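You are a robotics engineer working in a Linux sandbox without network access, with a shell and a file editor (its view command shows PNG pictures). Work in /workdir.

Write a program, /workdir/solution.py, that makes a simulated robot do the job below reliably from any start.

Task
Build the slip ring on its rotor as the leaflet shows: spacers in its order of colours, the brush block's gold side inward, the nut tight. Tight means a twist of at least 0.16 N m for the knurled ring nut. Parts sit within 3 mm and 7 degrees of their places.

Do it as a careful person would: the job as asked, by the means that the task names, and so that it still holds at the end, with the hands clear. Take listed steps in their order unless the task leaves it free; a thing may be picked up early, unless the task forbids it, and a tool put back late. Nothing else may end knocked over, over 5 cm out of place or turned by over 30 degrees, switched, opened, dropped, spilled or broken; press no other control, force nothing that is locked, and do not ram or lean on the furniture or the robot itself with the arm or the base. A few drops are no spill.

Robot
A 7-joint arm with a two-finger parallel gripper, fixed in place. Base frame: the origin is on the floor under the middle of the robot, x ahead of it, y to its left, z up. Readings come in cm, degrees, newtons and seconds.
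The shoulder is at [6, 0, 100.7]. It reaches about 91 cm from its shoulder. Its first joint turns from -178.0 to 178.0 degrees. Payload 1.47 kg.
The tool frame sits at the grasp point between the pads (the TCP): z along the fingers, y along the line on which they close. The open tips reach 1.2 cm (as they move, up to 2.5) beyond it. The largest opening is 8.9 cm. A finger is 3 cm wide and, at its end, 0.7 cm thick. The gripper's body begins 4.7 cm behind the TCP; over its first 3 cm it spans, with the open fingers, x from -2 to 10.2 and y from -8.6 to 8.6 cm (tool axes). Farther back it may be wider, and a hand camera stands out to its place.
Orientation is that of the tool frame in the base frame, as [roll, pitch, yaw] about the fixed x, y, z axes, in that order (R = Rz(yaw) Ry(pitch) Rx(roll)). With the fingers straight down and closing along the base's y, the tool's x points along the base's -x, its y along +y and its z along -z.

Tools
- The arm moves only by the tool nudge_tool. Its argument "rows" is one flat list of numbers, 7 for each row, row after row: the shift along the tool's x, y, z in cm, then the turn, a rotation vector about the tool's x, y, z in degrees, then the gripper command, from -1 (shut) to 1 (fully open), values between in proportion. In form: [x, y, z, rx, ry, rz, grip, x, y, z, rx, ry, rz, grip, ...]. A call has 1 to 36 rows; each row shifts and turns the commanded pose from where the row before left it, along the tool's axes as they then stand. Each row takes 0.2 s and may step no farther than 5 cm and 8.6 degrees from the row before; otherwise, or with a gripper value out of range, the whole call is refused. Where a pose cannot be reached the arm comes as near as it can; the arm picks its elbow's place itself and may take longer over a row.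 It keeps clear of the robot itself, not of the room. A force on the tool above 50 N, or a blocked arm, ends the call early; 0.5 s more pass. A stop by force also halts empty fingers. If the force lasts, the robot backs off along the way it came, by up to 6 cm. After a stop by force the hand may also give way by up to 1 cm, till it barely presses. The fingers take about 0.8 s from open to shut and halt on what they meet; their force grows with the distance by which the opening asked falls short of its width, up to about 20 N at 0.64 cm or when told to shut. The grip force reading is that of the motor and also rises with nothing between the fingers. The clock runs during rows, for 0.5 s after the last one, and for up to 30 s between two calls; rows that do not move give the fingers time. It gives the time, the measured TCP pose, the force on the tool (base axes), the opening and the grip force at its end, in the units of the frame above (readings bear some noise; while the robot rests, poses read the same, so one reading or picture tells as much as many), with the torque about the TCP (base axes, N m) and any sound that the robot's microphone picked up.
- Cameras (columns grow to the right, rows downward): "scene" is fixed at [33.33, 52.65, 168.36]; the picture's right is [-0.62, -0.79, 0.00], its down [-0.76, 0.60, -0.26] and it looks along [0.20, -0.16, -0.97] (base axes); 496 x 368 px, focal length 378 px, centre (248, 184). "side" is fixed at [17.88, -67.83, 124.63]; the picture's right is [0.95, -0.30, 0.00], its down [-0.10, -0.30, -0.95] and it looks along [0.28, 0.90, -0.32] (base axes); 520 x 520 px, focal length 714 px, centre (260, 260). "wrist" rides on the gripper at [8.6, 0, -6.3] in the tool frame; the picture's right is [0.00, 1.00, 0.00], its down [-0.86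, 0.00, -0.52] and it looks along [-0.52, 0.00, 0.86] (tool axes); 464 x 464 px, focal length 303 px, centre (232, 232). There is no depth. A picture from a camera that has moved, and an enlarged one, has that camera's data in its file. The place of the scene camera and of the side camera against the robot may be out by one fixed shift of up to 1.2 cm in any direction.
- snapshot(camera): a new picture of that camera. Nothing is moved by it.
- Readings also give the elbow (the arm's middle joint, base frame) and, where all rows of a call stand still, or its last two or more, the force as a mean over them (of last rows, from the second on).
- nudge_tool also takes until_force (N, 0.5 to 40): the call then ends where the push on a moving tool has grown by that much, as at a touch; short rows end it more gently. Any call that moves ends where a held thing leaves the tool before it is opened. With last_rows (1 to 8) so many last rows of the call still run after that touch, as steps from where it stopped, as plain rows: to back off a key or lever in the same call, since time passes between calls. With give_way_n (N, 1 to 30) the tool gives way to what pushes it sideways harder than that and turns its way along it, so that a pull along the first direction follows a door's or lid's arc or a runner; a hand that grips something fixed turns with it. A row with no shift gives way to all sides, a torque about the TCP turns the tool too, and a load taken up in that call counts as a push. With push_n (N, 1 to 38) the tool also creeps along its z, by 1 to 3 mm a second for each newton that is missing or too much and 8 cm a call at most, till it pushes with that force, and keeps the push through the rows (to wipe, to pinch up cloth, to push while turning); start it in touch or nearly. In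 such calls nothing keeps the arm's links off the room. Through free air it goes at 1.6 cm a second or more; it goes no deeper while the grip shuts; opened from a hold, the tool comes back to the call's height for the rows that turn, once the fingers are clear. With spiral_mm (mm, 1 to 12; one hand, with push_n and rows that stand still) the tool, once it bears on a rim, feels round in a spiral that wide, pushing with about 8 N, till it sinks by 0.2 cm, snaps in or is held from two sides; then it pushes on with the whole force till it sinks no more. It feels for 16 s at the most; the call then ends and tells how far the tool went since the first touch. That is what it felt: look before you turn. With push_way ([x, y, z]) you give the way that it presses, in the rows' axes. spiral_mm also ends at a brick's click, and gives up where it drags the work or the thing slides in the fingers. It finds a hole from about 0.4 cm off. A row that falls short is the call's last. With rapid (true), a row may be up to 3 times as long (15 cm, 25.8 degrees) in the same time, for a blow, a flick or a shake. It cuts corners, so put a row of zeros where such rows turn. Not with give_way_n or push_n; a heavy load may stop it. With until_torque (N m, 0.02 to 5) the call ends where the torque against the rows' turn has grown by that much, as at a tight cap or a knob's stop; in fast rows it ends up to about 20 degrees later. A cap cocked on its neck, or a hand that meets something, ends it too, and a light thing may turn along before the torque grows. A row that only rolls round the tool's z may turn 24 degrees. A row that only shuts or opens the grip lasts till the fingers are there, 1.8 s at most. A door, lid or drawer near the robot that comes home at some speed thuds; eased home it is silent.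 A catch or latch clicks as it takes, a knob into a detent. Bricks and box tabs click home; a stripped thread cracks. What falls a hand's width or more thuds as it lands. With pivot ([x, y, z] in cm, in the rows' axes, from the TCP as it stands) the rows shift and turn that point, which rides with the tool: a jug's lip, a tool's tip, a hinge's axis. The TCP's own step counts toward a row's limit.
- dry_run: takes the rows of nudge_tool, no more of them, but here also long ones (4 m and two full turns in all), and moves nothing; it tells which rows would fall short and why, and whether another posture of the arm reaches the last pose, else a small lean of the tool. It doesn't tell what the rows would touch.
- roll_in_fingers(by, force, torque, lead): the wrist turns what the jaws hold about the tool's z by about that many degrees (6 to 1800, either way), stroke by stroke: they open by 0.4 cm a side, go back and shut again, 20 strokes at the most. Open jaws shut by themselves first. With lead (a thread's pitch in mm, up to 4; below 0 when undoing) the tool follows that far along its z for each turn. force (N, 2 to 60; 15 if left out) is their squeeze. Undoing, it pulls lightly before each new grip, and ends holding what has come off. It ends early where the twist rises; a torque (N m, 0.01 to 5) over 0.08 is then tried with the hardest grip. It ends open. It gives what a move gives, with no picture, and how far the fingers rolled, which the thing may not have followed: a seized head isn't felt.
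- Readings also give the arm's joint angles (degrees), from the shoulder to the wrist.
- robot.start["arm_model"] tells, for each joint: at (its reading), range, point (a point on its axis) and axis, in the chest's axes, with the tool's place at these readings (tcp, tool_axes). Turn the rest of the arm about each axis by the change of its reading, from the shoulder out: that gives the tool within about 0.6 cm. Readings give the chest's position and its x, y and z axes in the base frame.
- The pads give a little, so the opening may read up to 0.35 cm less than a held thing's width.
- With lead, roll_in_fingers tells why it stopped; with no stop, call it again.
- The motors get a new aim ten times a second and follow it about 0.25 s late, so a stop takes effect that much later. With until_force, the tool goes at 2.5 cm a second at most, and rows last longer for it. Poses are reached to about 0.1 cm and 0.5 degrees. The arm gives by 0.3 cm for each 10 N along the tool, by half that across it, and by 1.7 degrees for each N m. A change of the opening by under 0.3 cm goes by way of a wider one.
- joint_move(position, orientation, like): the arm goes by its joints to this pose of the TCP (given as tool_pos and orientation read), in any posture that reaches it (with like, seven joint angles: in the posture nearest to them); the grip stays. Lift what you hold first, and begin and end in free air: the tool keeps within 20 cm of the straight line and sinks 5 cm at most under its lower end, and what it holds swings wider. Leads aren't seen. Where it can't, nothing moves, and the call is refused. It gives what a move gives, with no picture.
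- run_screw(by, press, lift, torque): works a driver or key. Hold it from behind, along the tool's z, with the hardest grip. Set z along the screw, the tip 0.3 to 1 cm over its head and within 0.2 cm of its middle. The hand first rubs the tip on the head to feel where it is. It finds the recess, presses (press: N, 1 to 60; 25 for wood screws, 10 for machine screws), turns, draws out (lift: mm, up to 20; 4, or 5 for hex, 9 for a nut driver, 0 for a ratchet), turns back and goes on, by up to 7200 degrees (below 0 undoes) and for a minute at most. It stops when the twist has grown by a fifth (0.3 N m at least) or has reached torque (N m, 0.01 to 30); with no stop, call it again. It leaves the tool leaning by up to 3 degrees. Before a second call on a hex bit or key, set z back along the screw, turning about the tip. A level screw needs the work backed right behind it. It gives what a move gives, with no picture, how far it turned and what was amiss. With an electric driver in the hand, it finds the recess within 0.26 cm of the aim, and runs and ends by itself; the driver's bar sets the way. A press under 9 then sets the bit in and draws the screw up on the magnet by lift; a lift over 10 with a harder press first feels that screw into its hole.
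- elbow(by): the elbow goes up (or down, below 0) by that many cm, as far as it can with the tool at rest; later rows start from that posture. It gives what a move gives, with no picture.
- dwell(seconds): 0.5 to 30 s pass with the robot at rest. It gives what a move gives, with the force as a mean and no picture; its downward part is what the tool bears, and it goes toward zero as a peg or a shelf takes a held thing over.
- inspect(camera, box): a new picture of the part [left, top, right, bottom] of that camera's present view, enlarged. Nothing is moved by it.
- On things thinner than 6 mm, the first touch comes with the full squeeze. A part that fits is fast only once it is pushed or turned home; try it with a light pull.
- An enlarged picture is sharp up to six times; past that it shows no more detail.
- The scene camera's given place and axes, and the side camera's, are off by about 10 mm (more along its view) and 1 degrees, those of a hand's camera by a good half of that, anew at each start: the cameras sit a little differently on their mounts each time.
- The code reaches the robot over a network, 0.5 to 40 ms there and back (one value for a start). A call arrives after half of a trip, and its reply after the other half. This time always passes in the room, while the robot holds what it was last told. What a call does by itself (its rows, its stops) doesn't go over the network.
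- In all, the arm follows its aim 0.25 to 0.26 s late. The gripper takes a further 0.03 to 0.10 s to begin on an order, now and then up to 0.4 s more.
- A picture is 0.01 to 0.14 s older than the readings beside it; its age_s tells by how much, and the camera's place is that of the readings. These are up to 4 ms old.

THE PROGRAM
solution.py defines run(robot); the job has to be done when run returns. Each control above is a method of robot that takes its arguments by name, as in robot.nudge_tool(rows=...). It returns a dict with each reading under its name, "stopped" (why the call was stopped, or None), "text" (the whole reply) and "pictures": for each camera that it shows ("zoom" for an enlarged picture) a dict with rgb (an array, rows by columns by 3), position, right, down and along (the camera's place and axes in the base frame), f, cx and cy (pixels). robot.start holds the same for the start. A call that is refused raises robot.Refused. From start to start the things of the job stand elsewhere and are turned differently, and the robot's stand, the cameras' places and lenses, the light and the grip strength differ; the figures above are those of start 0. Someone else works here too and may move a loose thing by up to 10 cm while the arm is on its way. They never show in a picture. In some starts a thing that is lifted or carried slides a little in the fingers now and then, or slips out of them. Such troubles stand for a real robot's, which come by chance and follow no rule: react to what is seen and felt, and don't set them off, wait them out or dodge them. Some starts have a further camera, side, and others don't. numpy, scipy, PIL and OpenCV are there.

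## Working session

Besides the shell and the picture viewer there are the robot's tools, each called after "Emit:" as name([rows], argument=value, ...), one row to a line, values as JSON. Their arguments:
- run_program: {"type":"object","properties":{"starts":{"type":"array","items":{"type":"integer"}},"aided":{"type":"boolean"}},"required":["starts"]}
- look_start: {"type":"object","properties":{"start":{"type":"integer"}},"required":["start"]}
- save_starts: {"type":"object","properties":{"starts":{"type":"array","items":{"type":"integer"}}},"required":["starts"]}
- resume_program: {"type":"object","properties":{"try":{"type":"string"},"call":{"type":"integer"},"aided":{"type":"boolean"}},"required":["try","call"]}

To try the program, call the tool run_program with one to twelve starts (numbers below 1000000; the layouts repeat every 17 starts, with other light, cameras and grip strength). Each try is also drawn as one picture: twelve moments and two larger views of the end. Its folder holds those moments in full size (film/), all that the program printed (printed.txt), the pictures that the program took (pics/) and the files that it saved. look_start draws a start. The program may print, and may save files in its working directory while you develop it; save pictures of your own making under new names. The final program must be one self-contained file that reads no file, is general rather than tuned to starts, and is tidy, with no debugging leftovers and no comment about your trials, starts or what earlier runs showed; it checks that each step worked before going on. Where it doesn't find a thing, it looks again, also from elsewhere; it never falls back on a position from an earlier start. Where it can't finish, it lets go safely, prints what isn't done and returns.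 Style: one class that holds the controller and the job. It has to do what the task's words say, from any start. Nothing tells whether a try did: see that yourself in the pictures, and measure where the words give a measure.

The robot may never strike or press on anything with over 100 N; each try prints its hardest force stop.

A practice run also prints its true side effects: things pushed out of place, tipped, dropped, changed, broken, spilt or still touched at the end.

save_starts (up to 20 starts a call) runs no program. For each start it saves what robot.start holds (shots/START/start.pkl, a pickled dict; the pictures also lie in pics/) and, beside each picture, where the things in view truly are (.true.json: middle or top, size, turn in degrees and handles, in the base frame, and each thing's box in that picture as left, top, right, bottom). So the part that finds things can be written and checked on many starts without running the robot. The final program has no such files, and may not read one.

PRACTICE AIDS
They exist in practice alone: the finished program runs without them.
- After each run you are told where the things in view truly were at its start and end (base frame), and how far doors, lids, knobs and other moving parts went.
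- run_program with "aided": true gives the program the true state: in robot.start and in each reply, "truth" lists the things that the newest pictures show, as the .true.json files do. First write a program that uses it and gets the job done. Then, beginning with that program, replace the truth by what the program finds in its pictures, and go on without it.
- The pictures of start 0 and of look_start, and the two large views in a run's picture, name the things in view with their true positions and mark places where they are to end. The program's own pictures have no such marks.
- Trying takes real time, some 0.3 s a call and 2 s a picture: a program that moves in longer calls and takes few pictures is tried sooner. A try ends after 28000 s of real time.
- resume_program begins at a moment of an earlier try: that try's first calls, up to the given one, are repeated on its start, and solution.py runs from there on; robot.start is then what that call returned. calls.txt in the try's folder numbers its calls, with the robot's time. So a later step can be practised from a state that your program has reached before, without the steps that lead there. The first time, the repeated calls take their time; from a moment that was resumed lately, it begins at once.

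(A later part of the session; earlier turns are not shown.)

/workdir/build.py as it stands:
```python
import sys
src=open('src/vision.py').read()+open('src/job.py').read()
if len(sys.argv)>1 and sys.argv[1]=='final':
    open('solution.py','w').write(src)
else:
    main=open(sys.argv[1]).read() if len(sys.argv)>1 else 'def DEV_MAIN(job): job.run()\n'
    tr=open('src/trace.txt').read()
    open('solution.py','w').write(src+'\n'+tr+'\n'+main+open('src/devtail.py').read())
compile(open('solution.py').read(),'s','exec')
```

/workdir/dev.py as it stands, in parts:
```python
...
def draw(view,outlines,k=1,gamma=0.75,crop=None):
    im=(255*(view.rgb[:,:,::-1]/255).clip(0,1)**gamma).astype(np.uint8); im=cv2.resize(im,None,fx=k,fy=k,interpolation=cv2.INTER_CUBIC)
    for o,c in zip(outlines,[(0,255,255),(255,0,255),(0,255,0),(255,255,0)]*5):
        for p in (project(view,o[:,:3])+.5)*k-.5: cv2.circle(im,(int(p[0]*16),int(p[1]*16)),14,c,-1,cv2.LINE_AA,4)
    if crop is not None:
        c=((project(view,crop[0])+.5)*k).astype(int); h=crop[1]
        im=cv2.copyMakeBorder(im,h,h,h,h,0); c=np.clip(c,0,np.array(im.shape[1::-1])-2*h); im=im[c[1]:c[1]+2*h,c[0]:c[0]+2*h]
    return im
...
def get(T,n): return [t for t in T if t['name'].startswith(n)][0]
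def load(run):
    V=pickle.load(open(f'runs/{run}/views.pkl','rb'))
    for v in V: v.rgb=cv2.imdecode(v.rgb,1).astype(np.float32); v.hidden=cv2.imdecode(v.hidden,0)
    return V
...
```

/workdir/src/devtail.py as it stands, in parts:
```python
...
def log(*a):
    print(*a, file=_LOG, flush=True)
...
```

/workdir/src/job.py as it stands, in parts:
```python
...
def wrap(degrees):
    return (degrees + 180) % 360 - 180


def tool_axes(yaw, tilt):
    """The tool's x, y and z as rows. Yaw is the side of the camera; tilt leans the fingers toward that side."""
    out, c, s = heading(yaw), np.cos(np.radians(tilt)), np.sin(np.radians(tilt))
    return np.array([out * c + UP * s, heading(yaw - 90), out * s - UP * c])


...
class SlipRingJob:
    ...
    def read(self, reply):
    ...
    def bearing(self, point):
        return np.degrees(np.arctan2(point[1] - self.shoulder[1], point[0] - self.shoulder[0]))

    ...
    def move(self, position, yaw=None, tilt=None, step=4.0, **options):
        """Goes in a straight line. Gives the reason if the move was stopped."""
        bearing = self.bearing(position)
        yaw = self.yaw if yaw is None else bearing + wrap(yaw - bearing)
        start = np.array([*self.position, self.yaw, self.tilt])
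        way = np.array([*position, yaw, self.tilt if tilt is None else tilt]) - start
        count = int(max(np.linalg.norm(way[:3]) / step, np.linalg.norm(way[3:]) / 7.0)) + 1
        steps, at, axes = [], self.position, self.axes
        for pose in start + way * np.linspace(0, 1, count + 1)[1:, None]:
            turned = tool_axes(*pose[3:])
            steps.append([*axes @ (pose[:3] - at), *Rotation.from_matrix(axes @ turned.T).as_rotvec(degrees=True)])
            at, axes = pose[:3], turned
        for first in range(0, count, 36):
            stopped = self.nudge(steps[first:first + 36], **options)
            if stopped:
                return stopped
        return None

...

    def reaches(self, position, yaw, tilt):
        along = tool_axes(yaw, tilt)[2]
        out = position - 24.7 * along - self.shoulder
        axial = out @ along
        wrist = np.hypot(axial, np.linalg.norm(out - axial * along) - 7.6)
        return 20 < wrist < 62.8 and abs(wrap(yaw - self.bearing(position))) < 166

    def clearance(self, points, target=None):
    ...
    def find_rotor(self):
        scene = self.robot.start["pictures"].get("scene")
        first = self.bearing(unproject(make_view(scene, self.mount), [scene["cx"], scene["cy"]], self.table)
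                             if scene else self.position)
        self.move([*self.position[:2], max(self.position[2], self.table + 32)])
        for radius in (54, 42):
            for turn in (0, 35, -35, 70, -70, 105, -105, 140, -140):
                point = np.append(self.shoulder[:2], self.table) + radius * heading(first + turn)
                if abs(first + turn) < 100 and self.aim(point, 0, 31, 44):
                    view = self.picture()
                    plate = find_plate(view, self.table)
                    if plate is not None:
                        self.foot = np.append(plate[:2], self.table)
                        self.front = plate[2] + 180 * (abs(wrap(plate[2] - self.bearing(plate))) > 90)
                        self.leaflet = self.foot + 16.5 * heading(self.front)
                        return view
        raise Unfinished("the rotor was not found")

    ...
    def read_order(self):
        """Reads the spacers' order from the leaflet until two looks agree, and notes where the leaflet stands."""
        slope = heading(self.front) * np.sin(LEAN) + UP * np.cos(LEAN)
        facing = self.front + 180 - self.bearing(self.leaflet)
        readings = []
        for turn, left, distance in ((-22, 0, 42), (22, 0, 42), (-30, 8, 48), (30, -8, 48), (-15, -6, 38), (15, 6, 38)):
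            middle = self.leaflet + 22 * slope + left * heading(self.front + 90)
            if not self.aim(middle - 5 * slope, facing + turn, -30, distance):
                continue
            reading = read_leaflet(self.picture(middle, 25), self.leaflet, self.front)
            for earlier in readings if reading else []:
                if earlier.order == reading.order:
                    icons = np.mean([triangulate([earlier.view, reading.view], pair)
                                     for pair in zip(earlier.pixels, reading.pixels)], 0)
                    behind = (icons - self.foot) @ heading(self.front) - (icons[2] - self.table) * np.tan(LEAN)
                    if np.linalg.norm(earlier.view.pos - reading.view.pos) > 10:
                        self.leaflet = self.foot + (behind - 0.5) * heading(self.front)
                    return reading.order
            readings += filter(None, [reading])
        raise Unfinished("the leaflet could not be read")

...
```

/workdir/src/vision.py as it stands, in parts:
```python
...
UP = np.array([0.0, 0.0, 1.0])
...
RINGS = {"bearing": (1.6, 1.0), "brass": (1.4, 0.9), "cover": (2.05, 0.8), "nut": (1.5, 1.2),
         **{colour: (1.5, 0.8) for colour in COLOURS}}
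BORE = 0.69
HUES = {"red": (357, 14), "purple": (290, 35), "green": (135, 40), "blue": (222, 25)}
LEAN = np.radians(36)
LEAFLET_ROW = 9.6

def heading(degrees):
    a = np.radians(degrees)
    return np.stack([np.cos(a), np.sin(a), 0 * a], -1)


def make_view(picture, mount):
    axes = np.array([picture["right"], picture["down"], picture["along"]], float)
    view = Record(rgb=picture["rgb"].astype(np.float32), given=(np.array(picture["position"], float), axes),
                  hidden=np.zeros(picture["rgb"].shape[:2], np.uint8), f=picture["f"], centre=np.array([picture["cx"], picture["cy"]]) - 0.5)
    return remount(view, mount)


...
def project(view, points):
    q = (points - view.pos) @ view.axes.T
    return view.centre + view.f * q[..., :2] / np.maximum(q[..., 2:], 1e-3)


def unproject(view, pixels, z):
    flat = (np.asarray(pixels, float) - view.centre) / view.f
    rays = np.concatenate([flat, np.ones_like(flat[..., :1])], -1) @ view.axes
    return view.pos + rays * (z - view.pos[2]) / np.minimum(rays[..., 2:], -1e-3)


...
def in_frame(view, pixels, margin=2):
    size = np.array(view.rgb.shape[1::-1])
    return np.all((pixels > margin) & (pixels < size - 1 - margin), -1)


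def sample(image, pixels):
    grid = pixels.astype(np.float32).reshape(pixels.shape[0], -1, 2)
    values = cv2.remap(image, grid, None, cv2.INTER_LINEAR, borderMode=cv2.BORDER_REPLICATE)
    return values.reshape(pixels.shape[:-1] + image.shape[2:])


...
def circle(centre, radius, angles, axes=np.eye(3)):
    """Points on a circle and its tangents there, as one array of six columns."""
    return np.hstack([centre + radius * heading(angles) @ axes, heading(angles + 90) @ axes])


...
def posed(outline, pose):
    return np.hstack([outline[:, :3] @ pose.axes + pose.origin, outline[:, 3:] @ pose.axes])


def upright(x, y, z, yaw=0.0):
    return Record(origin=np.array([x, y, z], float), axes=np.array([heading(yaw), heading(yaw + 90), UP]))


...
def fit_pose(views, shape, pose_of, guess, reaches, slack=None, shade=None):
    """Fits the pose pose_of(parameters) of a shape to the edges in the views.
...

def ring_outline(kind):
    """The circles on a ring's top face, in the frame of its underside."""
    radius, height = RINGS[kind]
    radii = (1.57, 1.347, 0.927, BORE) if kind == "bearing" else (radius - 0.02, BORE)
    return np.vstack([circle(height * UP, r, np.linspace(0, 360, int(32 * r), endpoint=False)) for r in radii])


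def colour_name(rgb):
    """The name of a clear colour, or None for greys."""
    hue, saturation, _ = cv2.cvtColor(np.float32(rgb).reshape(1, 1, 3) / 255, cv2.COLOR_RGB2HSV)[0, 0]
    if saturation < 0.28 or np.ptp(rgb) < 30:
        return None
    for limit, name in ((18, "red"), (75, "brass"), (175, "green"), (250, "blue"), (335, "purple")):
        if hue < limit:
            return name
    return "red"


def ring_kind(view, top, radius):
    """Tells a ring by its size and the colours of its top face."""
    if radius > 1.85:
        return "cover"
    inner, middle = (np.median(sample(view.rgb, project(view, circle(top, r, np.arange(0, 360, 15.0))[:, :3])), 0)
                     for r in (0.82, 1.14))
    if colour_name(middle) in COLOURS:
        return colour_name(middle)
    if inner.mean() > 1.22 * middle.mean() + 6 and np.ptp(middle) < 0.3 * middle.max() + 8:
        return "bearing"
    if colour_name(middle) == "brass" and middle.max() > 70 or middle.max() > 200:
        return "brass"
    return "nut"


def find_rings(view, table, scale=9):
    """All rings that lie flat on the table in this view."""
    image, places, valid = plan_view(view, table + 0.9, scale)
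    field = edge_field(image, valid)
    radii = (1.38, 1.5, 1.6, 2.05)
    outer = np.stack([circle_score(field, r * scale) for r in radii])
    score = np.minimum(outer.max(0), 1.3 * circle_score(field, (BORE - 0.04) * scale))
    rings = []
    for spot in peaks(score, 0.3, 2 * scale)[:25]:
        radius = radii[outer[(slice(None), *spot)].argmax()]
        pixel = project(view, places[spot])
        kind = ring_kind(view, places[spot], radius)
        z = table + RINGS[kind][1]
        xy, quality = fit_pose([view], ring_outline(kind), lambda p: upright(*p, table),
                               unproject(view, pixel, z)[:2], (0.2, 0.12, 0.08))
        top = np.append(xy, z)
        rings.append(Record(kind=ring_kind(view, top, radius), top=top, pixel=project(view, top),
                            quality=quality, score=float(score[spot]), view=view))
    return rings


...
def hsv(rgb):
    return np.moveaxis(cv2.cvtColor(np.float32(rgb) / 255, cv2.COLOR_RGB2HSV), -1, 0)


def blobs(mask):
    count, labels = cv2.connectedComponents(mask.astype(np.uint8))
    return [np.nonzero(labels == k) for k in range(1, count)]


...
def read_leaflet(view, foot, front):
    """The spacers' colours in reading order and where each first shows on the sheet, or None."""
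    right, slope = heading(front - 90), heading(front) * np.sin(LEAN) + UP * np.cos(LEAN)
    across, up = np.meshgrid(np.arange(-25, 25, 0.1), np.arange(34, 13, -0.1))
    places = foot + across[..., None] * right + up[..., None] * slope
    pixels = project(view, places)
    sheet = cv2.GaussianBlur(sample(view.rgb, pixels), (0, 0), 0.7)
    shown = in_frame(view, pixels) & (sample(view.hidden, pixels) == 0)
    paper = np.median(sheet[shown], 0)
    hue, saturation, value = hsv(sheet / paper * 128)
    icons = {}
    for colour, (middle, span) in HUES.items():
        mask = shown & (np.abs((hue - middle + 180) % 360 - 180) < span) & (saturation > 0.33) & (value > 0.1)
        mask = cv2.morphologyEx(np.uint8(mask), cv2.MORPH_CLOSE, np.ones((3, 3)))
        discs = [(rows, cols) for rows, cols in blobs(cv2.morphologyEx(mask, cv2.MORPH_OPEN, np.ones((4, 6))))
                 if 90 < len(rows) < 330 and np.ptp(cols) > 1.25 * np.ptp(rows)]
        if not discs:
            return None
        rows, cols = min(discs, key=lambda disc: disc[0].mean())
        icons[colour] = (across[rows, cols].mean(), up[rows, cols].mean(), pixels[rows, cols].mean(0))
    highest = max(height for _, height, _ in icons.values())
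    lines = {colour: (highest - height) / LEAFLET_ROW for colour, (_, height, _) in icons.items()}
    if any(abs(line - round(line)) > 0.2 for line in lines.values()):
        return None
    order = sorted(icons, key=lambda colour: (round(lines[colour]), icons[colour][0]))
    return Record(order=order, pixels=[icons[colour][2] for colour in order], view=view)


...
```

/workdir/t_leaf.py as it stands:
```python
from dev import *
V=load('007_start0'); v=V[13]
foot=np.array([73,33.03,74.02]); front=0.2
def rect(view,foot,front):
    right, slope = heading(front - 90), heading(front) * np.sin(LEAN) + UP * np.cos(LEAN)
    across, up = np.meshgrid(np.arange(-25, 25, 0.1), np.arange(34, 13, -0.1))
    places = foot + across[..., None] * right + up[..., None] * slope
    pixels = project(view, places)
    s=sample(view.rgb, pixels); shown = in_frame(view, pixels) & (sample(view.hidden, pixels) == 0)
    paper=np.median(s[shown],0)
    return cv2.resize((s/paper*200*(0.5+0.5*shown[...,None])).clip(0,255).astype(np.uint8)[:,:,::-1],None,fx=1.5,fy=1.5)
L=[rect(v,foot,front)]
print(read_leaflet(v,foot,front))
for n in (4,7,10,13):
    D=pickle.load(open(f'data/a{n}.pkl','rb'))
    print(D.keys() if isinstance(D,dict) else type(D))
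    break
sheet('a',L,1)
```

View /workdir/v/a.png

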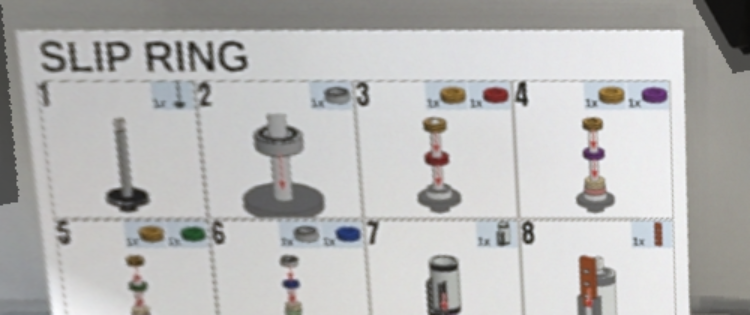

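```bash
cd /workdir && cat >> t_leaf.py <<'E'
def dbg(view,foot,front):
    right, slope = heading(front - 90), heading(front) * np.sin(LEAN) + UP * np.cos(LEAN)
    across, up = np.meshgrid(np.arange(-25, 25, 0.1), np.arange(34, 13, -0.1))
    places = foot + across[..., None] * right + up[..., None] * slope
    pixels = project(view, places)
    sheet = cv2.GaussianBlur(sample(view.rgb, pixels), (0, 0), 0.7)
    shown = in_frame(view, pixels) & (sample(view.hidden, pixels) == 0)
    paper = np.median(sheet[shown], 0)
    hue, saturation, value = hsv(sheet / paper * 128)
    print('paper',paper)
    for colour, (middle, span) in HUES.items():
        mask = shown & (np.abs((hue - middle + 180) % 360 - 180) < span) & (saturation > 0.33) & (value > 0.1)
        mask = cv2.morphologyEx(np.uint8(mask), cv2.MORPH_CLOSE, np.ones((3, 3)))
        print(' ',colour,[(len(r),int(np.ptp(c)),int(np.ptp(r)),round(float(across[r,c].mean()),1),round(float(up[r,c].mean()),1),int(np.median(hue[r,c])),round(float(np.median(saturation[r,c])),2)) for r,c in blobs(cv2.morphologyEx(mask, cv2.MORPH_OPEN, np.ones((4, 6))))])
dbg(v,foot,front)
for n in (4,7,10,13):
    d=pickle.load(open(f'data/a{n}.pkl','rb')); ro=get(d['T'],'slip')
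    fr=ro['yaw']+90; c=np.array([*ro['centre'][:2],74.]); 
    if heading(fr)@c<0: fr+=180
    for tag,pic,*_ in d['D']:
        if tag=='leaf':
            w=make_view(pic,d['mount']); print(n,w.rgb.shape,w.f); L.append(rect(w,c+16.5*heading(fr),fr)); dbg(w,c+16.5*heading(fr),fr)
sheet('a',L[:8],2)
E
python3 t_leaf.py
```

```text
None
dict_keys(['D', 'T', 'mount', 'table'])
paper [134.516 128.03  115.13 ]
  red [(115, 14, 8, 8.1, 27.6, 1, 0.6), (32, 7, 3, 4.3, 23.1, 2, 0.48)]
  purple [(107, 13, 8, 18.7, 27.6, 286, 0.51)]
  green [(68, 11, 5, -12.0, 18.3, 129, 0.48)]
  blue [(103, 13, 7, -1.7, 18.4, 224, 0.6)]
4 (464, 464, 3) 468.0
paper [129.873 119.456 110.295]
  red [(111, 14, 7, 11.6, 27.4, 355, 0.62), (32, 7, 3, 7.2, 22.8, 2, 0.47)]
  purple [(97, 13, 7, 22.5, 27.4, 286, 0.51)]
  green [(92, 12, 7, -10.1, 17.9, 129, 0.51)]
  blue [(118, 14, 8, 0.5, 17.9, 225, 0.6)]
7 (464, 464, 3) 468.0
paper [161.883 155.928 150.53 ]
  red [(127, 15, 8, 9.9, 27.5, 358, 0.61), (56, 12, 4, 5.3, 23.0, 1, 0.55)]
  purple [(118, 14, 8, 20.9, 27.5, 286, 0.5)]
  green [(108, 14, 7, -11.8, 18.1, 131, 0.5)]
  blue [(129, 15, 8, -1.3, 18.0, 224, 0.62)]
10 (464, 464, 3) 468.0
paper [129.266 123.003 110.67 ]
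  red [(124, 14, 8, 12.2, 27.5, 1, 0.64), (56, 11, 4, 8.0, 22.9, 2, 0.59)]
  purple []
  green [(110, 14, 7, -9.1, 17.7, 129, 0.51)]
  blue [(125, 14, 8, 1.6, 17.8, 224, 0.64), (24, 5, 3, -2.5, 14.2, 231, 0.46)]
13 (464, 464, 3) 468.0
paper [156.933 144.717 122.792]
  red [(106, 13, 7, 9.9, 27.4, 2, 0.64), (40, 9, 3, 5.6, 22.8, 3, 0.58)]
  purple []
  green [(83, 12, 6, -11.4, 17.9, 127, 0.48)]
  blue [(116, 14, 8, -0.8, 17.9, 225, 0.59)]
```

View /workdir/v/a.png

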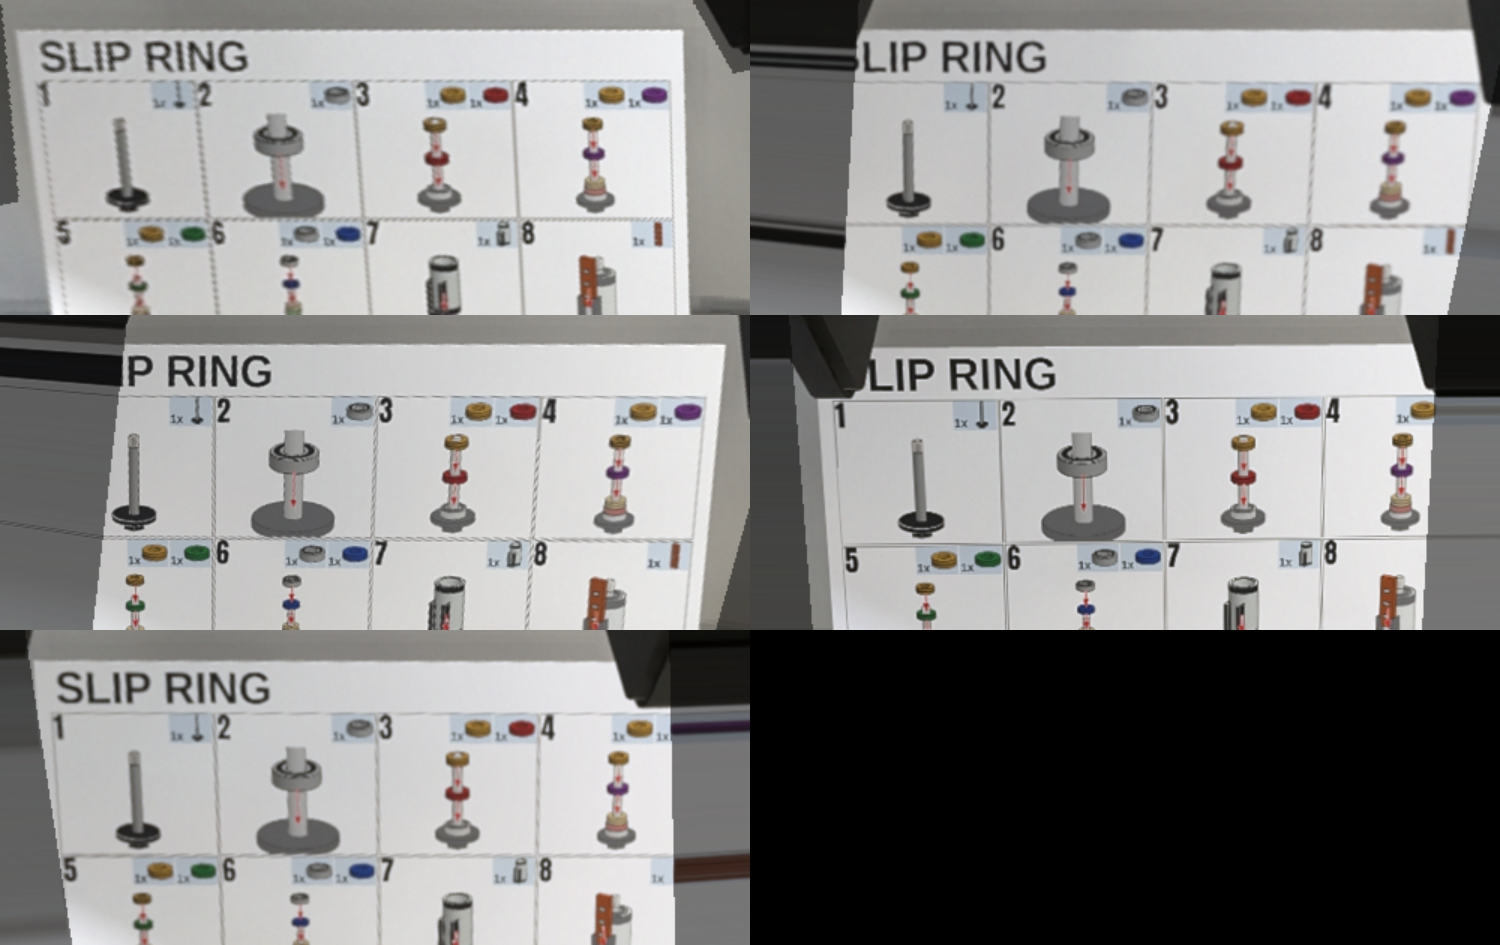

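```bash
cd /workdir && python3 - <<'E'
import re
p='src/vision.py'; s=open(p).read()
s=s.replace("if 90 < len(rows) < 330 and","if 40 < len(rows) < 330 and").replace("LEAFLET_ROW = 9.6","LEAFLET_ROW = 9.5")
open(p,'w').write(s)
p='src/job.py'; s=open(p).read()
s=s.replace("""            turned = tool_axes(*pose[3:])
""","""            turned = tool_axes(*pose[3:])
            for _ in range(3):
                pose[:3] -= max(0, self.stretch(pose[:3], *pose[3:]) - 63.6) * heading(self.bearing(pose))
""")
s=s.replace("""    def reaches(self, position, yaw, tilt):
        along = tool_axes(yaw, tilt)[2]
        out = position - 24.7 * along - self.shoulder
        axial = out @ along
        wrist = np.hypot(axial, np.linalg.norm(out - axial * along) - 7.6)
        return 20 < wrist < 62.8 and abs(wrap(yaw - self.bearing(position))) < 166
""","""    def stretch(self, position, yaw, tilt):
        \"\"\"How far the wrist is from the shoulder in this pose.\"\"\"
        along = tool_axes(yaw, tilt)[2]
        out = position - 24.7 * along - self.shoulder
        axial = out @ along
        return np.hypot(axial, np.linalg.norm(out - axial * along) - 7.6)

    def reaches(self, position, yaw, tilt):
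        return 20 < self.stretch(position, yaw, tilt) < 62.8 and abs(wrap(yaw - self.bearing(position))) < 166
""")
s=s.replace("self.front = plate[2] + 180 * (abs(wrap(plate[2] - self.bearing(plate))) > 90)","self.front = wrap(plate[2] + 180 * (abs(wrap(plate[2] - self.bearing(plate))) > 90))")
s=s.replace("((-22, 0, 42), (22, 0, 42), (-30, 8, 48), (30, -8, 48), (-15, -6, 38), (15, 6, 38))","((-20, -4, 45), (20, -4, 45), (-30, 0, 50), (30, -8, 50), (-10, -8, 40), (10, 0, 40))")
open(p,'w').write(s)
E
python3 build.py
```

```text
(no output)
```

Emit:
run_program(starts=[0])

```text
start 0: the program ran to its end; ended at 255 s after 148 calls; force stops 0; side effects: none; picture: runs/008_start0/film.png
truly, at the start (base frame, cm): ball bearing middle [48.5, 54.0, 74.5], turned -68.0 degrees; red spacer middle [56.3, 52.7, 74.4], turned -137.0 degrees; brass contact ring middle [58.9, 45.4, 74.4], turned 113.0 degrees; purple spacer middle [46.4, 30.5, 74.4], turned -125.0 degrees; brass contact ring middle [69.1, 54.3, 74.4], turned 53.0 degrees; green spacer middle [65.0, 43.3, 74.4], turned 36.0 degrees; brass contact ring middle [49.8, 39.6, 74.4], turned 134.0 degrees; blue spacer middle [44.6, 47.6, 74.4], turned 29.0 degrees; ball bearing middle [59.0, 61.8, 74.5], turned 29.0 degrees; clear housing middle [63.5, 22.8, 77.9], turned 6.0 degrees; orange brush block middle [57.1, 19.9, 77.7], turned -124.0 degrees; end cover middle [49.3, 11.5, 74.4], turned -76.0 degrees; knurled ring nut middle [50.8, 24.8, 74.6], turned 75.0 degrees
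truly, at the end (base frame, cm): ball bearing middle [56.5, 33.0, 76.9], turned -93.0 degrees; red spacer middle [56.5, 33.0, 77.8], turned -142.0 degrees; brass contact ring middle [56.5, 33.0, 78.6], turned 116.0 degrees; purple spacer middle [56.5, 33.0, 79.5], turned -143.0 degrees; brass contact ring middle [69.1, 54.3, 74.4], turned 53.0 degrees; green spacer middle [56.5, 33.0, 81.2], turned 53.0 degrees; brass contact ring middle [56.5, 33.0, 80.3], turned 172.0 degrees; blue spacer middle [44.6, 47.6, 74.4], turned 29.0 degrees; ball bearing middle [59.0, 61.8, 74.5], turned 29.0 degrees; clear housing middle [63.5, 22.8, 77.9], turned 6.0 degrees; orange brush block middle [57.1, 19.9, 77.7], turned -124.0 degrees; end cover middle [49.3, 11.5, 74.4], turned -76.0 degrees; knurled ring nut middle [50.8, 24.8, 74.6], turned 75.0 degrees; slip ring rotor middle [56.5, 33.0, 80.4], turned -90.0 degrees; brush stand middle [57.1, 19.9, 74.9], turned -124.0 degrees; leaflet middle [83.9, 33.0, 87.3], turned -90.0 degrees
 in DEV_MAIN
    def DEV_MAIN(job): job.run()
                       ~~~~~~~^^
  File "solution.py", line 1137, in run
    self.add_ring(kind)
    ~~~~~~~~~~~~~^^^^^^
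  File "solution.py", line 1183, in g
    r = f(*a, **k)
  File "solution.py", line 1020, in add_ring
    raise Unfinished(f"the {kind} ring does not sit in its place")
<run_path>.Unfinished: the green ring does not sit in its place
```

```bash
cd /workdir && grep -v "^  #\|^find_plate\|^search_pose\|^sight_fl\|^     fit" runs/008_start0/log.txt | cut -c1-260 | head -90; grep -n "fit\|inspect" runs/008_start0/log.txt | tail -12 | cut -c1-200
```

```text
calibrate() -> ([ 0.07  0.25 -0.52 -0.31  0.25  0.08], [56.5  32.97 74.01], 0.02)
calibrate() -> ([ 0.06  0.22 -0.5  -0.26  0.22  0.06], [56.5  32.97 74.01], 0.02)
read_leaflet() -> <order=(red, purple, green, blue)>
read_leaflet() -> <order=(red, purple, green, blue)>
read_order() -> (red, purple, green, blue)
STOCK green [64.94 43.25] 7.1; purple [46.38 30.42] 7.1; block [57.15 19.76] 6.3; brass [58.87 45.34] 6.3; brass [49.75 39.55] 5.9; blue [44.67 47.55] 5.5; nut [50.81 24.8 ] 5.5; red [56.26 52.55] 5.5; housing [63.67 23.32] 4.5; brass [69.12 54.22] 3.6; nut [5
ring_grasp(<kind=bearing at=[48.47 53.92 74.01] score=3.27>) -> ([48.34 53.75 76.68], 51.78, 5)
refind_ring(<kind=bearing at=[48.47 53.94 74.01] score=3.27>, <>, 12) -> 0.02
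refind_ring(<kind=bearing at=[48.44 53.92 74.01] score=3.27>, <>, 2) -> 0.03
lower([48.31 53.74 76.68], 51.78, 5) -> -0.00
grasp(([48.31 53.74 76.68], 51.78, 5), 3.20, [48.44 53.92 74.01]) -> True
pick_ring(<kind=bearing at=[48.44 53.92 74.01] score=3.27>) -> True
HELD [-0.14  0.03  2.83] moved [-0.11  0.03  0.12] tilt 4.4 (-0.5) spin +0.0
lower([56.42 32.95 87.93], 33.14, 4.37) -> -0.04
insert([56.5  32.97 86.31], 33.14, 1.20) -> True
lower([56.42 33.   82.38], 33.14, 4.37) -> -0.07
thread_ring(bearing) -> True
ring_height(bearing, 2.40) -> -0.09
add_ring(bearing) -> None
ring_grasp(<kind=red at=[56.26 52.55 74.01] score=5.50>) -> ([56.48 52.78 76.88], 46.28, 15)
refind_ring(<kind=red at=[56.25 52.67 74.01] score=5.50>, <>, 12) -> 0.13
refind_ring(<kind=red at=[56.26 52.66 74.01] score=5.50>, <>, 2) -> 0.01
lower([56.49 52.77 76.88], 46.28, 15) -> -0.03
grasp(([56.49 52.77 76.88], 46.28, 15), 3.00, [56.26 52.66 74.01]) -> True
pick_ring(<kind=red at=[56.26 52.66 74.01] score=5.50>) -> True
HELD [-0.83 -0.    2.72] moved [ 0.12 -0.   -0.12] tilt 26.3 (+11.3) spin -0.0
lower([56.11 32.71 87.91], 33.14, 26.34) -> 0.58
insert([56.5  32.97 86.31], 33.14, 1.20) -> True
lower([56.17 32.77 81.68], 33.14, 26.34) -> -0.08
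thread_ring(red) -> True
ring_height(red, 3.40) -> 0.12
add_ring(red) -> None
ring_grasp(<kind=brass at=[58.87 45.34 74.01] score=6.28>) -> ([58.69 45.23 76.7 ], 30.62, 5)
refind_ring(<kind=brass at=[58.87 45.34 74.01] score=6.28>, <>, 12) -> 0.01
refind_ring(<kind=brass at=[58.88 45.36 74.01] score=6.28>, <>, 2) -> 0.02
lower([58.7  45.25 76.7 ], 30.62, 5) -> -0.10
grasp(([58.7  45.25 76.7 ], 30.62, 5), 2.80, [58.88 45.36 74.01]) -> True
pick_ring(<kind=brass at=[58.88 45.36 74.01] score=6.28>) -> True
HELD [0.2  0.03 2.56] moved [ 0.13  0.03 -0.07] tilt 4.2 (-0.8) spin -0.0
lower([56.15 32.78 87.65], 33.14, 4.23) -> -0.14
insert([56.5  32.97 86.31], 33.14, 1.20) -> True
lower([56.1  32.75 82.36], 33.14, 4.23) -> -0.12
thread_ring(brass) -> True
ring_height(brass, 4.20) -> 0.01
add_ring(brass) -> None
ring_grasp(<kind=purple at=[46.38 30.42 74.01] score=7.13>) -> ([46.38 30.42 76.57], 47.00, 0)
refind_ring(<kind=purple at=[46.33 30.4  74.01] score=7.13>, <>, 12) -> 0.04
refind_ring(<kind=purple at=[46.33 30.4  74.01] score=7.13>, <>, 2) -> inf
ring_grasp(<kind=purple at=[46.33 30.4  74.01] score=7.13>) -> ([46.33 30.4  76.57], 47.02, 0)
refind_ring(<kind=purple at=[46.34 30.43 74.01] score=7.13>, <>, 12) -> 0.03
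refind_ring(<kind=purple at=[46.39 30.45 74.01] score=7.13>, <>, 2) -> 0.05
lower([46.38 30.42 76.57], 47.02, 0) -> 0.02
grasp(([46.38 30.42 76.57], 47.02, 0), 3.00, [46.39 30.45 74.01]) -> True
pick_ring(<kind=purple at=[46.39 30.45 74.01] score=7.13>) -> True
HELD [-0.06  0.01  2.65] moved [-0.08  0.01  0.05] tilt 0.9 (+0.9) spin -0.0
lower([56.51 32.98 87.76], 33.14, 0.88) -> 0.10
insert([56.5  32.97 86.31], 33.14, 1.20) -> True
lower([56.47 32.98 82.41], 33.14, 0.88) -> -0.14
thread_ring(purple) -> True
ring_height(purple, 5.10) -> 0.04
add_ring(purple) -> None
ring_grasp(<kind=brass at=[49.75 39.55 74.01] score=5.90>) -> ([49.75 39.55 76.58], -7.88, 0)
refind_ring(<kind=brass at=[49.75 39.58 74.01] score=5.90>, <>, 12) -> 0.03
refind_ring(<kind=brass at=[49.76 39.57 74.01] score=5.90>, <>, 2) -> 0.01
lower([49.76 39.54 76.58], -7.88, 0) -> 0.01
grasp(([49.76 39.54 76.58], -7.88, 0), 2.80, [49.76 39.57 74.01]) -> True
pick_ring(<kind=brass at=[49.76 39.57 74.01] score=5.90>) -> True
HELD [-0.14 -0.01  2.77] moved [-0.22 -0.01  0.18] tilt 2.0 (+1.7) spin +0.0
lower([56.53 32.98 87.87], 33.14, 2.00) -> -0.01
insert([56.5  32.97 86.31], 33.14, 1.20) -> True
lower([56.53 32.98 82.57], 33.14, 2.00) -> 0.02
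thread_ring(brass) -> True
ring_height(brass, 5.90) -> 0.02
add_ring(brass) -> None
ring_grasp(<kind=green at=[64.94 43.25 74.01] score=7.14>) -> ([65.25 43.35 76.88], 16.28, 15)
refind_ring(<kind=green at=[64.96 43.34 74.01] score=7.14>, <>, 12) -> 0.09
refind_ring(<kind=green at=[64.96 43.34 74.01] score=7.14>, <>, 2) -> inf
ring_grasp(<kind=green at=[64.96 43.34 74.01] score=7.14>) -> ([65.28 43.43 76.88], 16.32, 15)
refind_ring(<kind=green at=[64.94 43.28 74.01] score=7.14>, <>, 12) -> 0.07
refind_ring(<kind=green at=[65.19 43.35 74.01] score=7.14>, <>, 2) -> 0.27
lower([65.53 43.5  76.88], 16.32, 15) -> 0.02
grasp(([65.53 43.5  76.88], 16.32, 15), 3.00, [65.19 43.35 74.01]) -> True
pick_ring(<kind=green at=[65.19 43.35 74.01] score=7.14>) -> True
HELD [-1.03  0.01  2.52] moved [ 0.04  0.01 -0.18] tilt 25.3 (+10.3) spin -0.0
lower([56.37 32.9  87.82], 33.14, 25.32) -> 0.42
insert([56.5  32.97 86.31], 33.14, 1.20) -> True
lower([56.41 32.92 83.42], 33.14, 25.32) -> 0.31
thread_ring(green) -> True
ring_height(green, 6.80) -> None
Traceback (most recent call last):
219:     fit [56.3  32.96 87.89 40.8  -1.39] 0.91 from [56.45 33.05 88.04 40.8  10.  ]
220:     fit [56.26 32.94 87.85 40.8  -1.7 ] 0.93 from [56.45 33.05 87.84 40.8  10.  ]
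231:  #121 inspect view36
232:     fit [56.52 32.94 79.92] 0.96 from [56.5  32.97 79.91]
240:  #125 inspect view38
248:  #130 inspect view40
259:  #137 inspect view41
260:     fit [ 56.53  32.79  88.13  16.3  -10.  ] 0.73 from [56.53 32.8  87.94 16.3   0.1 ]
261:     fit [ 56.52  32.79  88.12  16.3  -10.22] 0.73 from [56.53 32.8  87.94 16.3  -9.9 ]
277:  #148 inspect view42
278:     fit [56.49 33.01 80.88] 0.9 from [56.5  32.97 80.81]
279:     fit [56.49 33.01 80.89] 0.92 from [56.5  32.97 81.11]
```

```bash
cd /workdir && sed -n 236,281p runs/008_start0/log.txt | cut -c1-250; python3 dev.py 008_start0 20 21 22 28 38 40 41 42
```

```text
  #122 nudge n5  t221.0 [65.32, 43.41, 90.32] [179.8, -15.1, 16.2] F[-0.3, 0.2, 0.0] gap4.4 j[32, 48, 10, 61, -16, 58, 28]
  #123 snapshot view37
refind_ring(<kind=green at=[64.96 43.34 74.01] score=7.14>, <>, 12) -> 0.09
  #124 nudge n5  t223.3 [65.11, 43.51, 80.9] [-179.7, -15.0, 16.2] F[0.4, 0.0, 0.1] gap4.4 j[31, 54, 11, 67, -19, 46, 31]
  #125 inspect view38
refind_ring(<kind=green at=[64.96 43.34 74.01] score=7.14>, <>, 2) -> inf
ring_grasp(<kind=green at=[64.96 43.34 74.01] score=7.14>) -> ([65.28 43.43 76.88], 16.32, 15)
  #126 nudge n4  t224.7 [65.16, 43.49, 90.61] [179.8, -15.1, 16.4] F[0.0, -0.6, -0.4] gap4.4 j[31, 48, 11, 61, -17, 58, 29]
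  #127 nudge n1  t225.4 [65.21, 43.47, 90.6] [-179.8, -14.8, 16.3] F[0.2, -0.1, -0.4] gap4.4 j[31, 48, 12, 61, -16, 58, 28]
  #128 snapshot view39
refind_ring(<kind=green at=[64.94 43.28 74.01] score=7.14>, <>, 12) -> 0.07
  #129 nudge n5  t228.3 [65.38, 43.41, 81.0] [179.8, -15.1, 16.3] F[0.2, -0.2, -0.1] gap4.4 j[32, 54, 10, 66, -18, 47, 31]
  #130 inspect view40
refind_ring(<kind=green at=[65.19 43.35 74.01] score=7.14>, <>, 2) -> 0.27
  #131 nudge n6 {'until_force': 5} t230.8 [65.47, 43.52, 78.38] [179.8, -15.1, 16.3] F[-1.1, 0.1, 0.1] gap4.4 j[32, 57, 9, 66, -18, 45, 31]
  #132 nudge n1  t231.5 [65.56, 43.46, 78.02] [-179.8, -14.8, 16.2] F[0.0, 0.3, 0.3] gap4.4 j[32, 58, 10, 65, -18, 45, 31]
  #133 nudge n5 {'until_force': 5} t233.1 [65.52, 43.49, 76.9] [179.9, -15.1, 16.7] F[0.0, -0.3, -0.1] gap4.4 j[32, 58, 9, 66, -19, 43, 31]
lower([65.53 43.5  76.88], 16.32, 15) -> 0.02
  #134 nudge n1  t234.0 [65.5, 43.48, 76.89] [-180.0, -15.0, 16.6] F[0.08, 0.13, -0.12] gap3.02 j[32, 58, 9, 66, -18, 43, 31]
grasp(([65.53 43.5  76.88], 16.32, 15), 3.00, [65.19 43.35 74.01]) -> True
pick_ring(<kind=green at=[65.19 43.35 74.01] score=7.14>) -> True
  #135 nudge n6  t235.7 [65.36, 43.61, 90.81] [180.0, -14.9, 16.6] F[0.9, 0.0, 0.1] gap3.02 j[32, 49, 11, 60, -16, 59, 28]
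  #136 nudge n5  t237.4 [56.8, 32.98, 90.82] [-180.0, -15.1, 32.9] F[-0.2, -0.3, -0.3] gap3.02 j[16, 20, 18, 107, -10, 39, 6]
  #137 inspect view41
     fit [ 56.53  32.79  88.13  16.3  -10.  ] 0.73 from [56.53 32.8  87.94 16.3   0.1 ]
     fit [ 56.52  32.79  88.12  16.3  -10.22] 0.73 from [56.53 32.8  87.94 16.3  -9.9 ]
HELD [-1.03  0.01  2.52] moved [ 0.04  0.01 -0.18] tilt 25.3 (+10.3) spin -0.0
  #138 nudge n2  t238.6 [56.39, 33.03, 89.37] [-180.0, -25.5, 33.4] F[-0.9, -0.6, 0.2] gap3.02 j[16, 17, 17, 119, -12, 20, 9]
  #139 nudge n1  t239.3 [56.43, 32.87, 89.35] [-180.0, -25.4, 33.4] F[1.4, -0.3, -0.6] gap3.02 j[16, 17, 17, 119, -12, 20, 8]
  #140 nudge n1  t240.0 [56.29, 32.81, 89.31] [-180.0, -25.4, 32.9] F[0.5, 0.1, -1.2] gap3.02 j[16, 17, 17, 119, -12, 20, 9]
  #141 nudge n1  t240.7 [56.43, 32.89, 89.26] [179.8, -24.9, 33.0] F[-0.6, -0.3, -0.1] gap3.02 j[17, 17, 17, 119, -13, 20, 10]
  #142 nudge n1  t241.4 [56.38, 32.94, 89.43] [180.0, -25.4, 33.4] F[0.1, 0.7, 0.3] gap3.02 j[16, 17, 17, 119, -12, 20, 8]
  #143 nudge n11 {'until_force': 4} t244.2 [56.3, 32.86, 88.24] [-180.0, -25.5, 33.4] F[0.7, 0.2, -1.4] gap3.02 j[17, 18, 16, 120, -13, 18, 9] stopped in row 11: the force on the tool changed by as much as was asked; the commanded pose now lies on th
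lower([56.37 32.9  87.82], 33.14, 25.32) -> 0.42
  #144 nudge n4 {'push_n': 8, 'spiral_mm': 3, 'push_way': [-0.43051109680829514, 1.1102230246251565e-16, 0.9025852843498605]} t251.3 [56.43, 32.94, 83.75] [-180.0, -25.7, 33.0] F[0.54, 0.36, 3.13] gap3.02 j[20, 23, 12, 120, -18, 11, 14] the tool went
insert([56.5  32.97 86.31], 33.14, 1.20) -> True
  #145 nudge n2 {'until_force': 5} t252.2 [56.47, 32.97, 83.73] [179.8, -25.5, 33.1] F[0.1, 1.0, 4.6] gap3.02 j[20, 24, 12, 120, -18, 12, 14]
lower([56.41 32.92 83.42], 33.14, 25.32) -> 0.31
  #146 nudge n1  t253.6 [56.44, 32.96, 83.72] [179.8, -25.5, 33.1] F[0.37, 0.09, 0.12] gap4.21 j[20, 23, 12, 120, -18, 12, 14]
  #147 nudge n3  t254.7 [56.44, 32.83, 90.41] [-179.6, -25.4, 32.8] F[-0.4, 0.0, -0.2] gap4.21 j[15, 16, 18, 119, -11, 21, 8]
thread_ring(green) -> True
  #148 inspect view42
     fit [56.49 33.01 80.88] 0.9 from [56.5  32.97 80.81]
     fit [56.49 33.01 80.89] 0.92 from [56.5  32.97 81.11]
ring_height(green, 6.80) -> None
Traceback (most recent call last):
```

View /workdir/v/a.png

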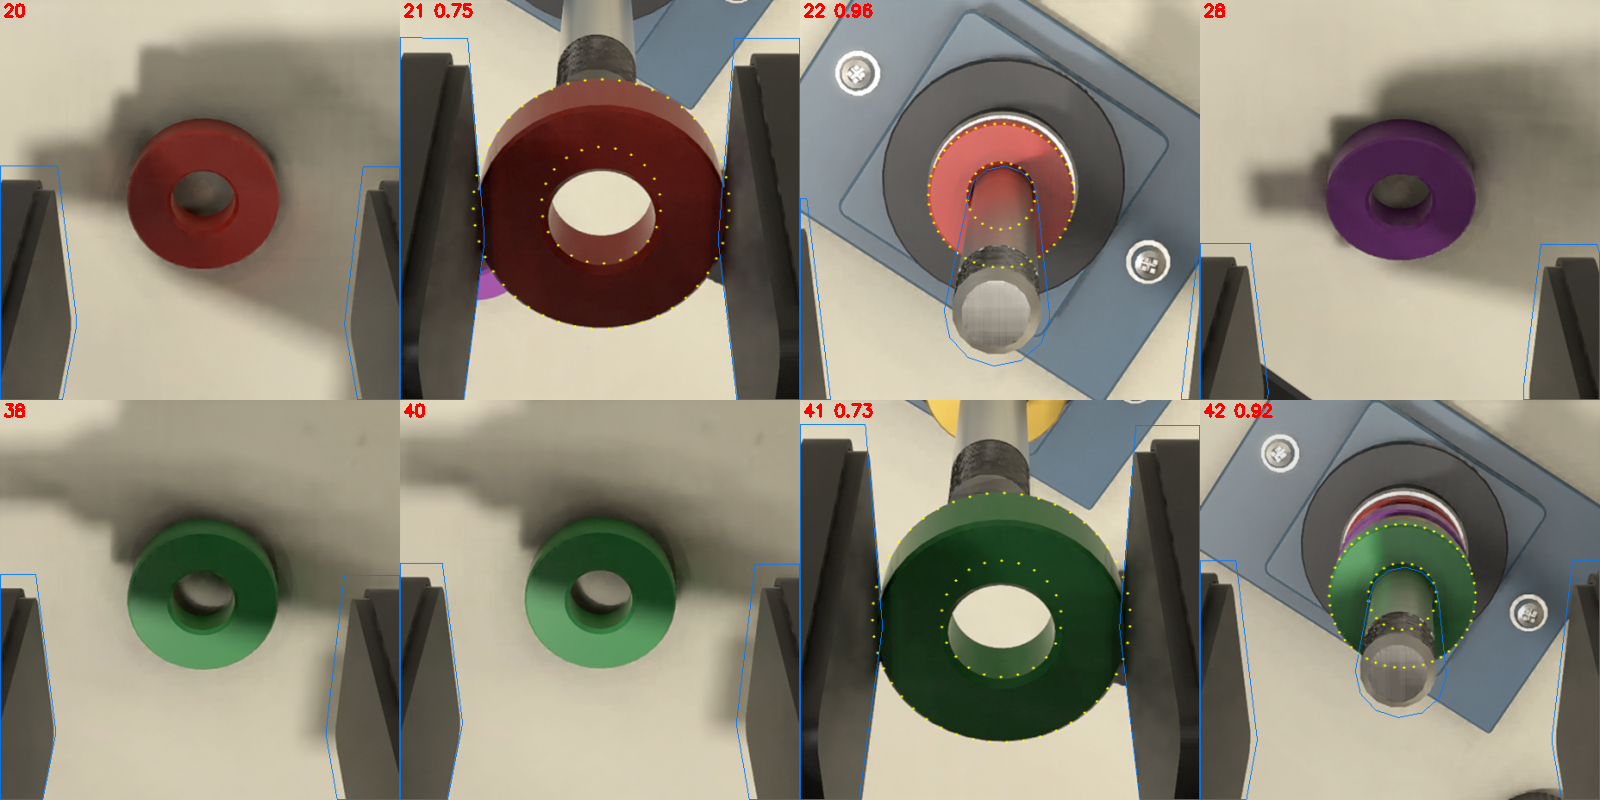

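```bash
cd /workdir && python3 - <<'E'
p='src/vision.py'; s=open(p).read()
a=s.index("def ring_outline(kind):"); b=s.index("def colour_name")
s=s[:a]+'''def ring_outline(kind, eye, mounted=False):
    """The edges of a ring that show from the eye, both given in the frame of the ring's underside."""
    radius, height = RINGS[kind]
    rim, foot = (circle(z * UP, radius - 0.02, np.linspace(0, 360, int(32 * radius), endpoint=False)) for z in (height, 0))
    mouth, throat = (circle(z * UP, BORE, np.arange(0, 360, 15.0)) for z in (height - 0.07, 0.07))
    slant = eye[:2] / max(eye[2], 1.0) * height
    seals = [circle(height * UP, r, np.arange(0, 360, 10.0)) for r in (1.347, 0.927)] if kind == "bearing" else []
    if mounted:
        return np.vstack([rim, *seals])
    through = np.linalg.norm(throat[:, :2] + 0.85 * slant, axis=1) < BORE - 0.08
    return np.vstack([rim, foot[foot[:, :2] @ slant > 0.12 * radius], mouth, throat[through], *seals])


def fit_ring(view, kind, pose_of, guess, reaches, slack=None, mounted=False):
    pose = pose_of(np.array(guess, float))
    return fit_pose([view], ring_outline(kind, pose.axes @ (view.pos - pose.origin), mounted), pose_of, guess, reaches, slack)


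'''+s[b:]
s=s.replace("BORE = 0.69","BORE = 0.63").replace("(BORE - 0.04) * scale","BORE * scale")
s=s.replace("""        xy, quality = fit_pose([view], ring_outline(kind), lambda p: upright(*p, table),
                               unproject(view, pixel, z)[:2], (0.2, 0.12, 0.08))""","""        xy, quality = fit_ring(view, kind, lambda p: upright(*p, table), unproject(view, pixel, z)[:2], (0.25, 0.15, 0.08))""")
s=s.replace("""    inner, middle = (np.median(sample(view.rgb, project(view, circle(top, r, np.arange(0, 360, 15.0))[:, :3])), 0)
                     for r in (0.82, 1.14))
""","""    rounds = [project(view, circle(top, r, np.arange(0, 360, 10.0))[:, :3]) for r in (0.82, 1.14)]
    shown = sum(sample(view.hidden, pixels) for pixels in rounds) == 0
    inner, middle = (np.median(sample(view.rgb, pixels)[shown | ~shown.any()], 0) for pixels in rounds)
""")
open(p,'w').write(s)
E
cat > t_held.py <<'E'
from dev import *
import re
run=sys.argv[1]; V=load(run); log=open(f'runs/{run}/log.txt').read().split('\n')
L=[]; kind=None
def held_pose(axes):
    def f(p):
        swing = Rotation.from_rotvec(axes[1] * p[4], degrees=True).as_matrix()
        return Record(origin=np.array(p[:3], float), axes=upright(0, 0, 0, p[3]).axes @ swing.T)
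    return f
for l in log:
    m=re.match(r'ring_grasp\(<kind=(\w+) at=\[([^\]]*)\]',l)
    if m: kind=m[1]; at=np.array(m[2].split(),float)
    m=re.match(r'  #\d+ inspect view(\d+)',l)
    if m and kind:
        v=V[int(m[1])]; st=v.state
        if st['held'] is not None:
            h=st['held']; ax=st['axes']; tilt=np.degrees(np.arctan2(ax[0,2],-ax[2,2]))
            g=np.array([*(st['position']+h.origin@ax),0,tilt-h.tilt]); po=held_pose(ax)
            R=[fit_ring(v,kind,po,g+[0,0,-d,0,s],(0.2,0.12,0.07,0.05),[.5,.5,.3,.01,10]) for d in (0,.2,.4) for s in (0,-10,10)]
            p,q=max(R,key=lambda r:r[1]); print(v.n,kind,'held',ax@(p[:3]-g[:3]),round(p[4]-g[4],1),round(q,2),np.round([r[1] for r in R],2))
            P=po(p); o=posed(ring_outline(kind,P.axes@(v.pos-P.origin)),P)
        elif st['position'][2]<84:
            p,q=fit_ring(v,kind,lambda p:upright(*p,at[2]),at[:2],(.3,.15,.08,.05)); print(v.n,kind,'table',p,round(q,2),ring_kind(v,np.append(p,at[2]+RINGS[kind][1]),RINGS[kind][0]),[(r.kind,round(r.score,2)) for r in find_rings(v,at[2])])
            P=upright(*p,at[2]); o=posed(ring_outline(kind,v.pos-P.origin),P)
        else: continue
        L.append(cv2.resize(draw(v,[o]),(320,320),interpolation=cv2.INTER_AREA))
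sheet('a',L[:15],5)
E
python3 t_held.py 008_start0
```

```text
16 bearing table [48.446 53.932] 0.88 bearing [('bearing', 0.9), ('brass', 0.32)]
17 bearing held [-0.09   0.028  0.104] 0.7 0.94 [0.91 0.81 0.94 0.92 0.51 0.94 0.4  0.43 0.6 ]
20 red table [56.247 52.655] 0.85 red [('red', 0.69)]
21 red held [-0.126  0.001  0.056] -1.3 0.96 [0.96 0.64 0.96 0.96 0.64 0.96 0.4  0.41 0.96]
24 brass table [58.873 45.359] 0.87 brass [('brass', 0.76)]
25 brass held [-0.107  0.031  0.122] -1.6 0.98 [0.98 0.98 0.98 0.98 0.55 0.98 0.98 0.53 0.98]
28 purple table [46.34 30.43] 0.8 purple [('purple', 0.74)]
30 purple table [46.372 30.433] 0.82 purple [('purple', 0.73)]
31 purple held [-0.2    0.017  0.139] -2.1 0.91 [0.91 0.54 0.91 0.91 0.54 0.91 0.41 0.36 0.46]
34 brass table [49.764 39.583] 0.87 brass [('brass', 0.81)]
35 brass held [-0.191  0.029  0.143] -1.7 0.98 [0.98 0.61 0.97 0.98 0.58 0.97 0.34 0.5  0.46]
38 green table [64.97  43.295] 0.82 nut [('nut', 0.71)]
40 green table [64.956 43.282] 0.87 green [('green', 0.75)]
41 green held [-0.307  0.011  0.04 ] -1.5 0.94 [0.65 0.64 0.94 0.42 0.42 0.43 0.43 0.28 0.45]
```

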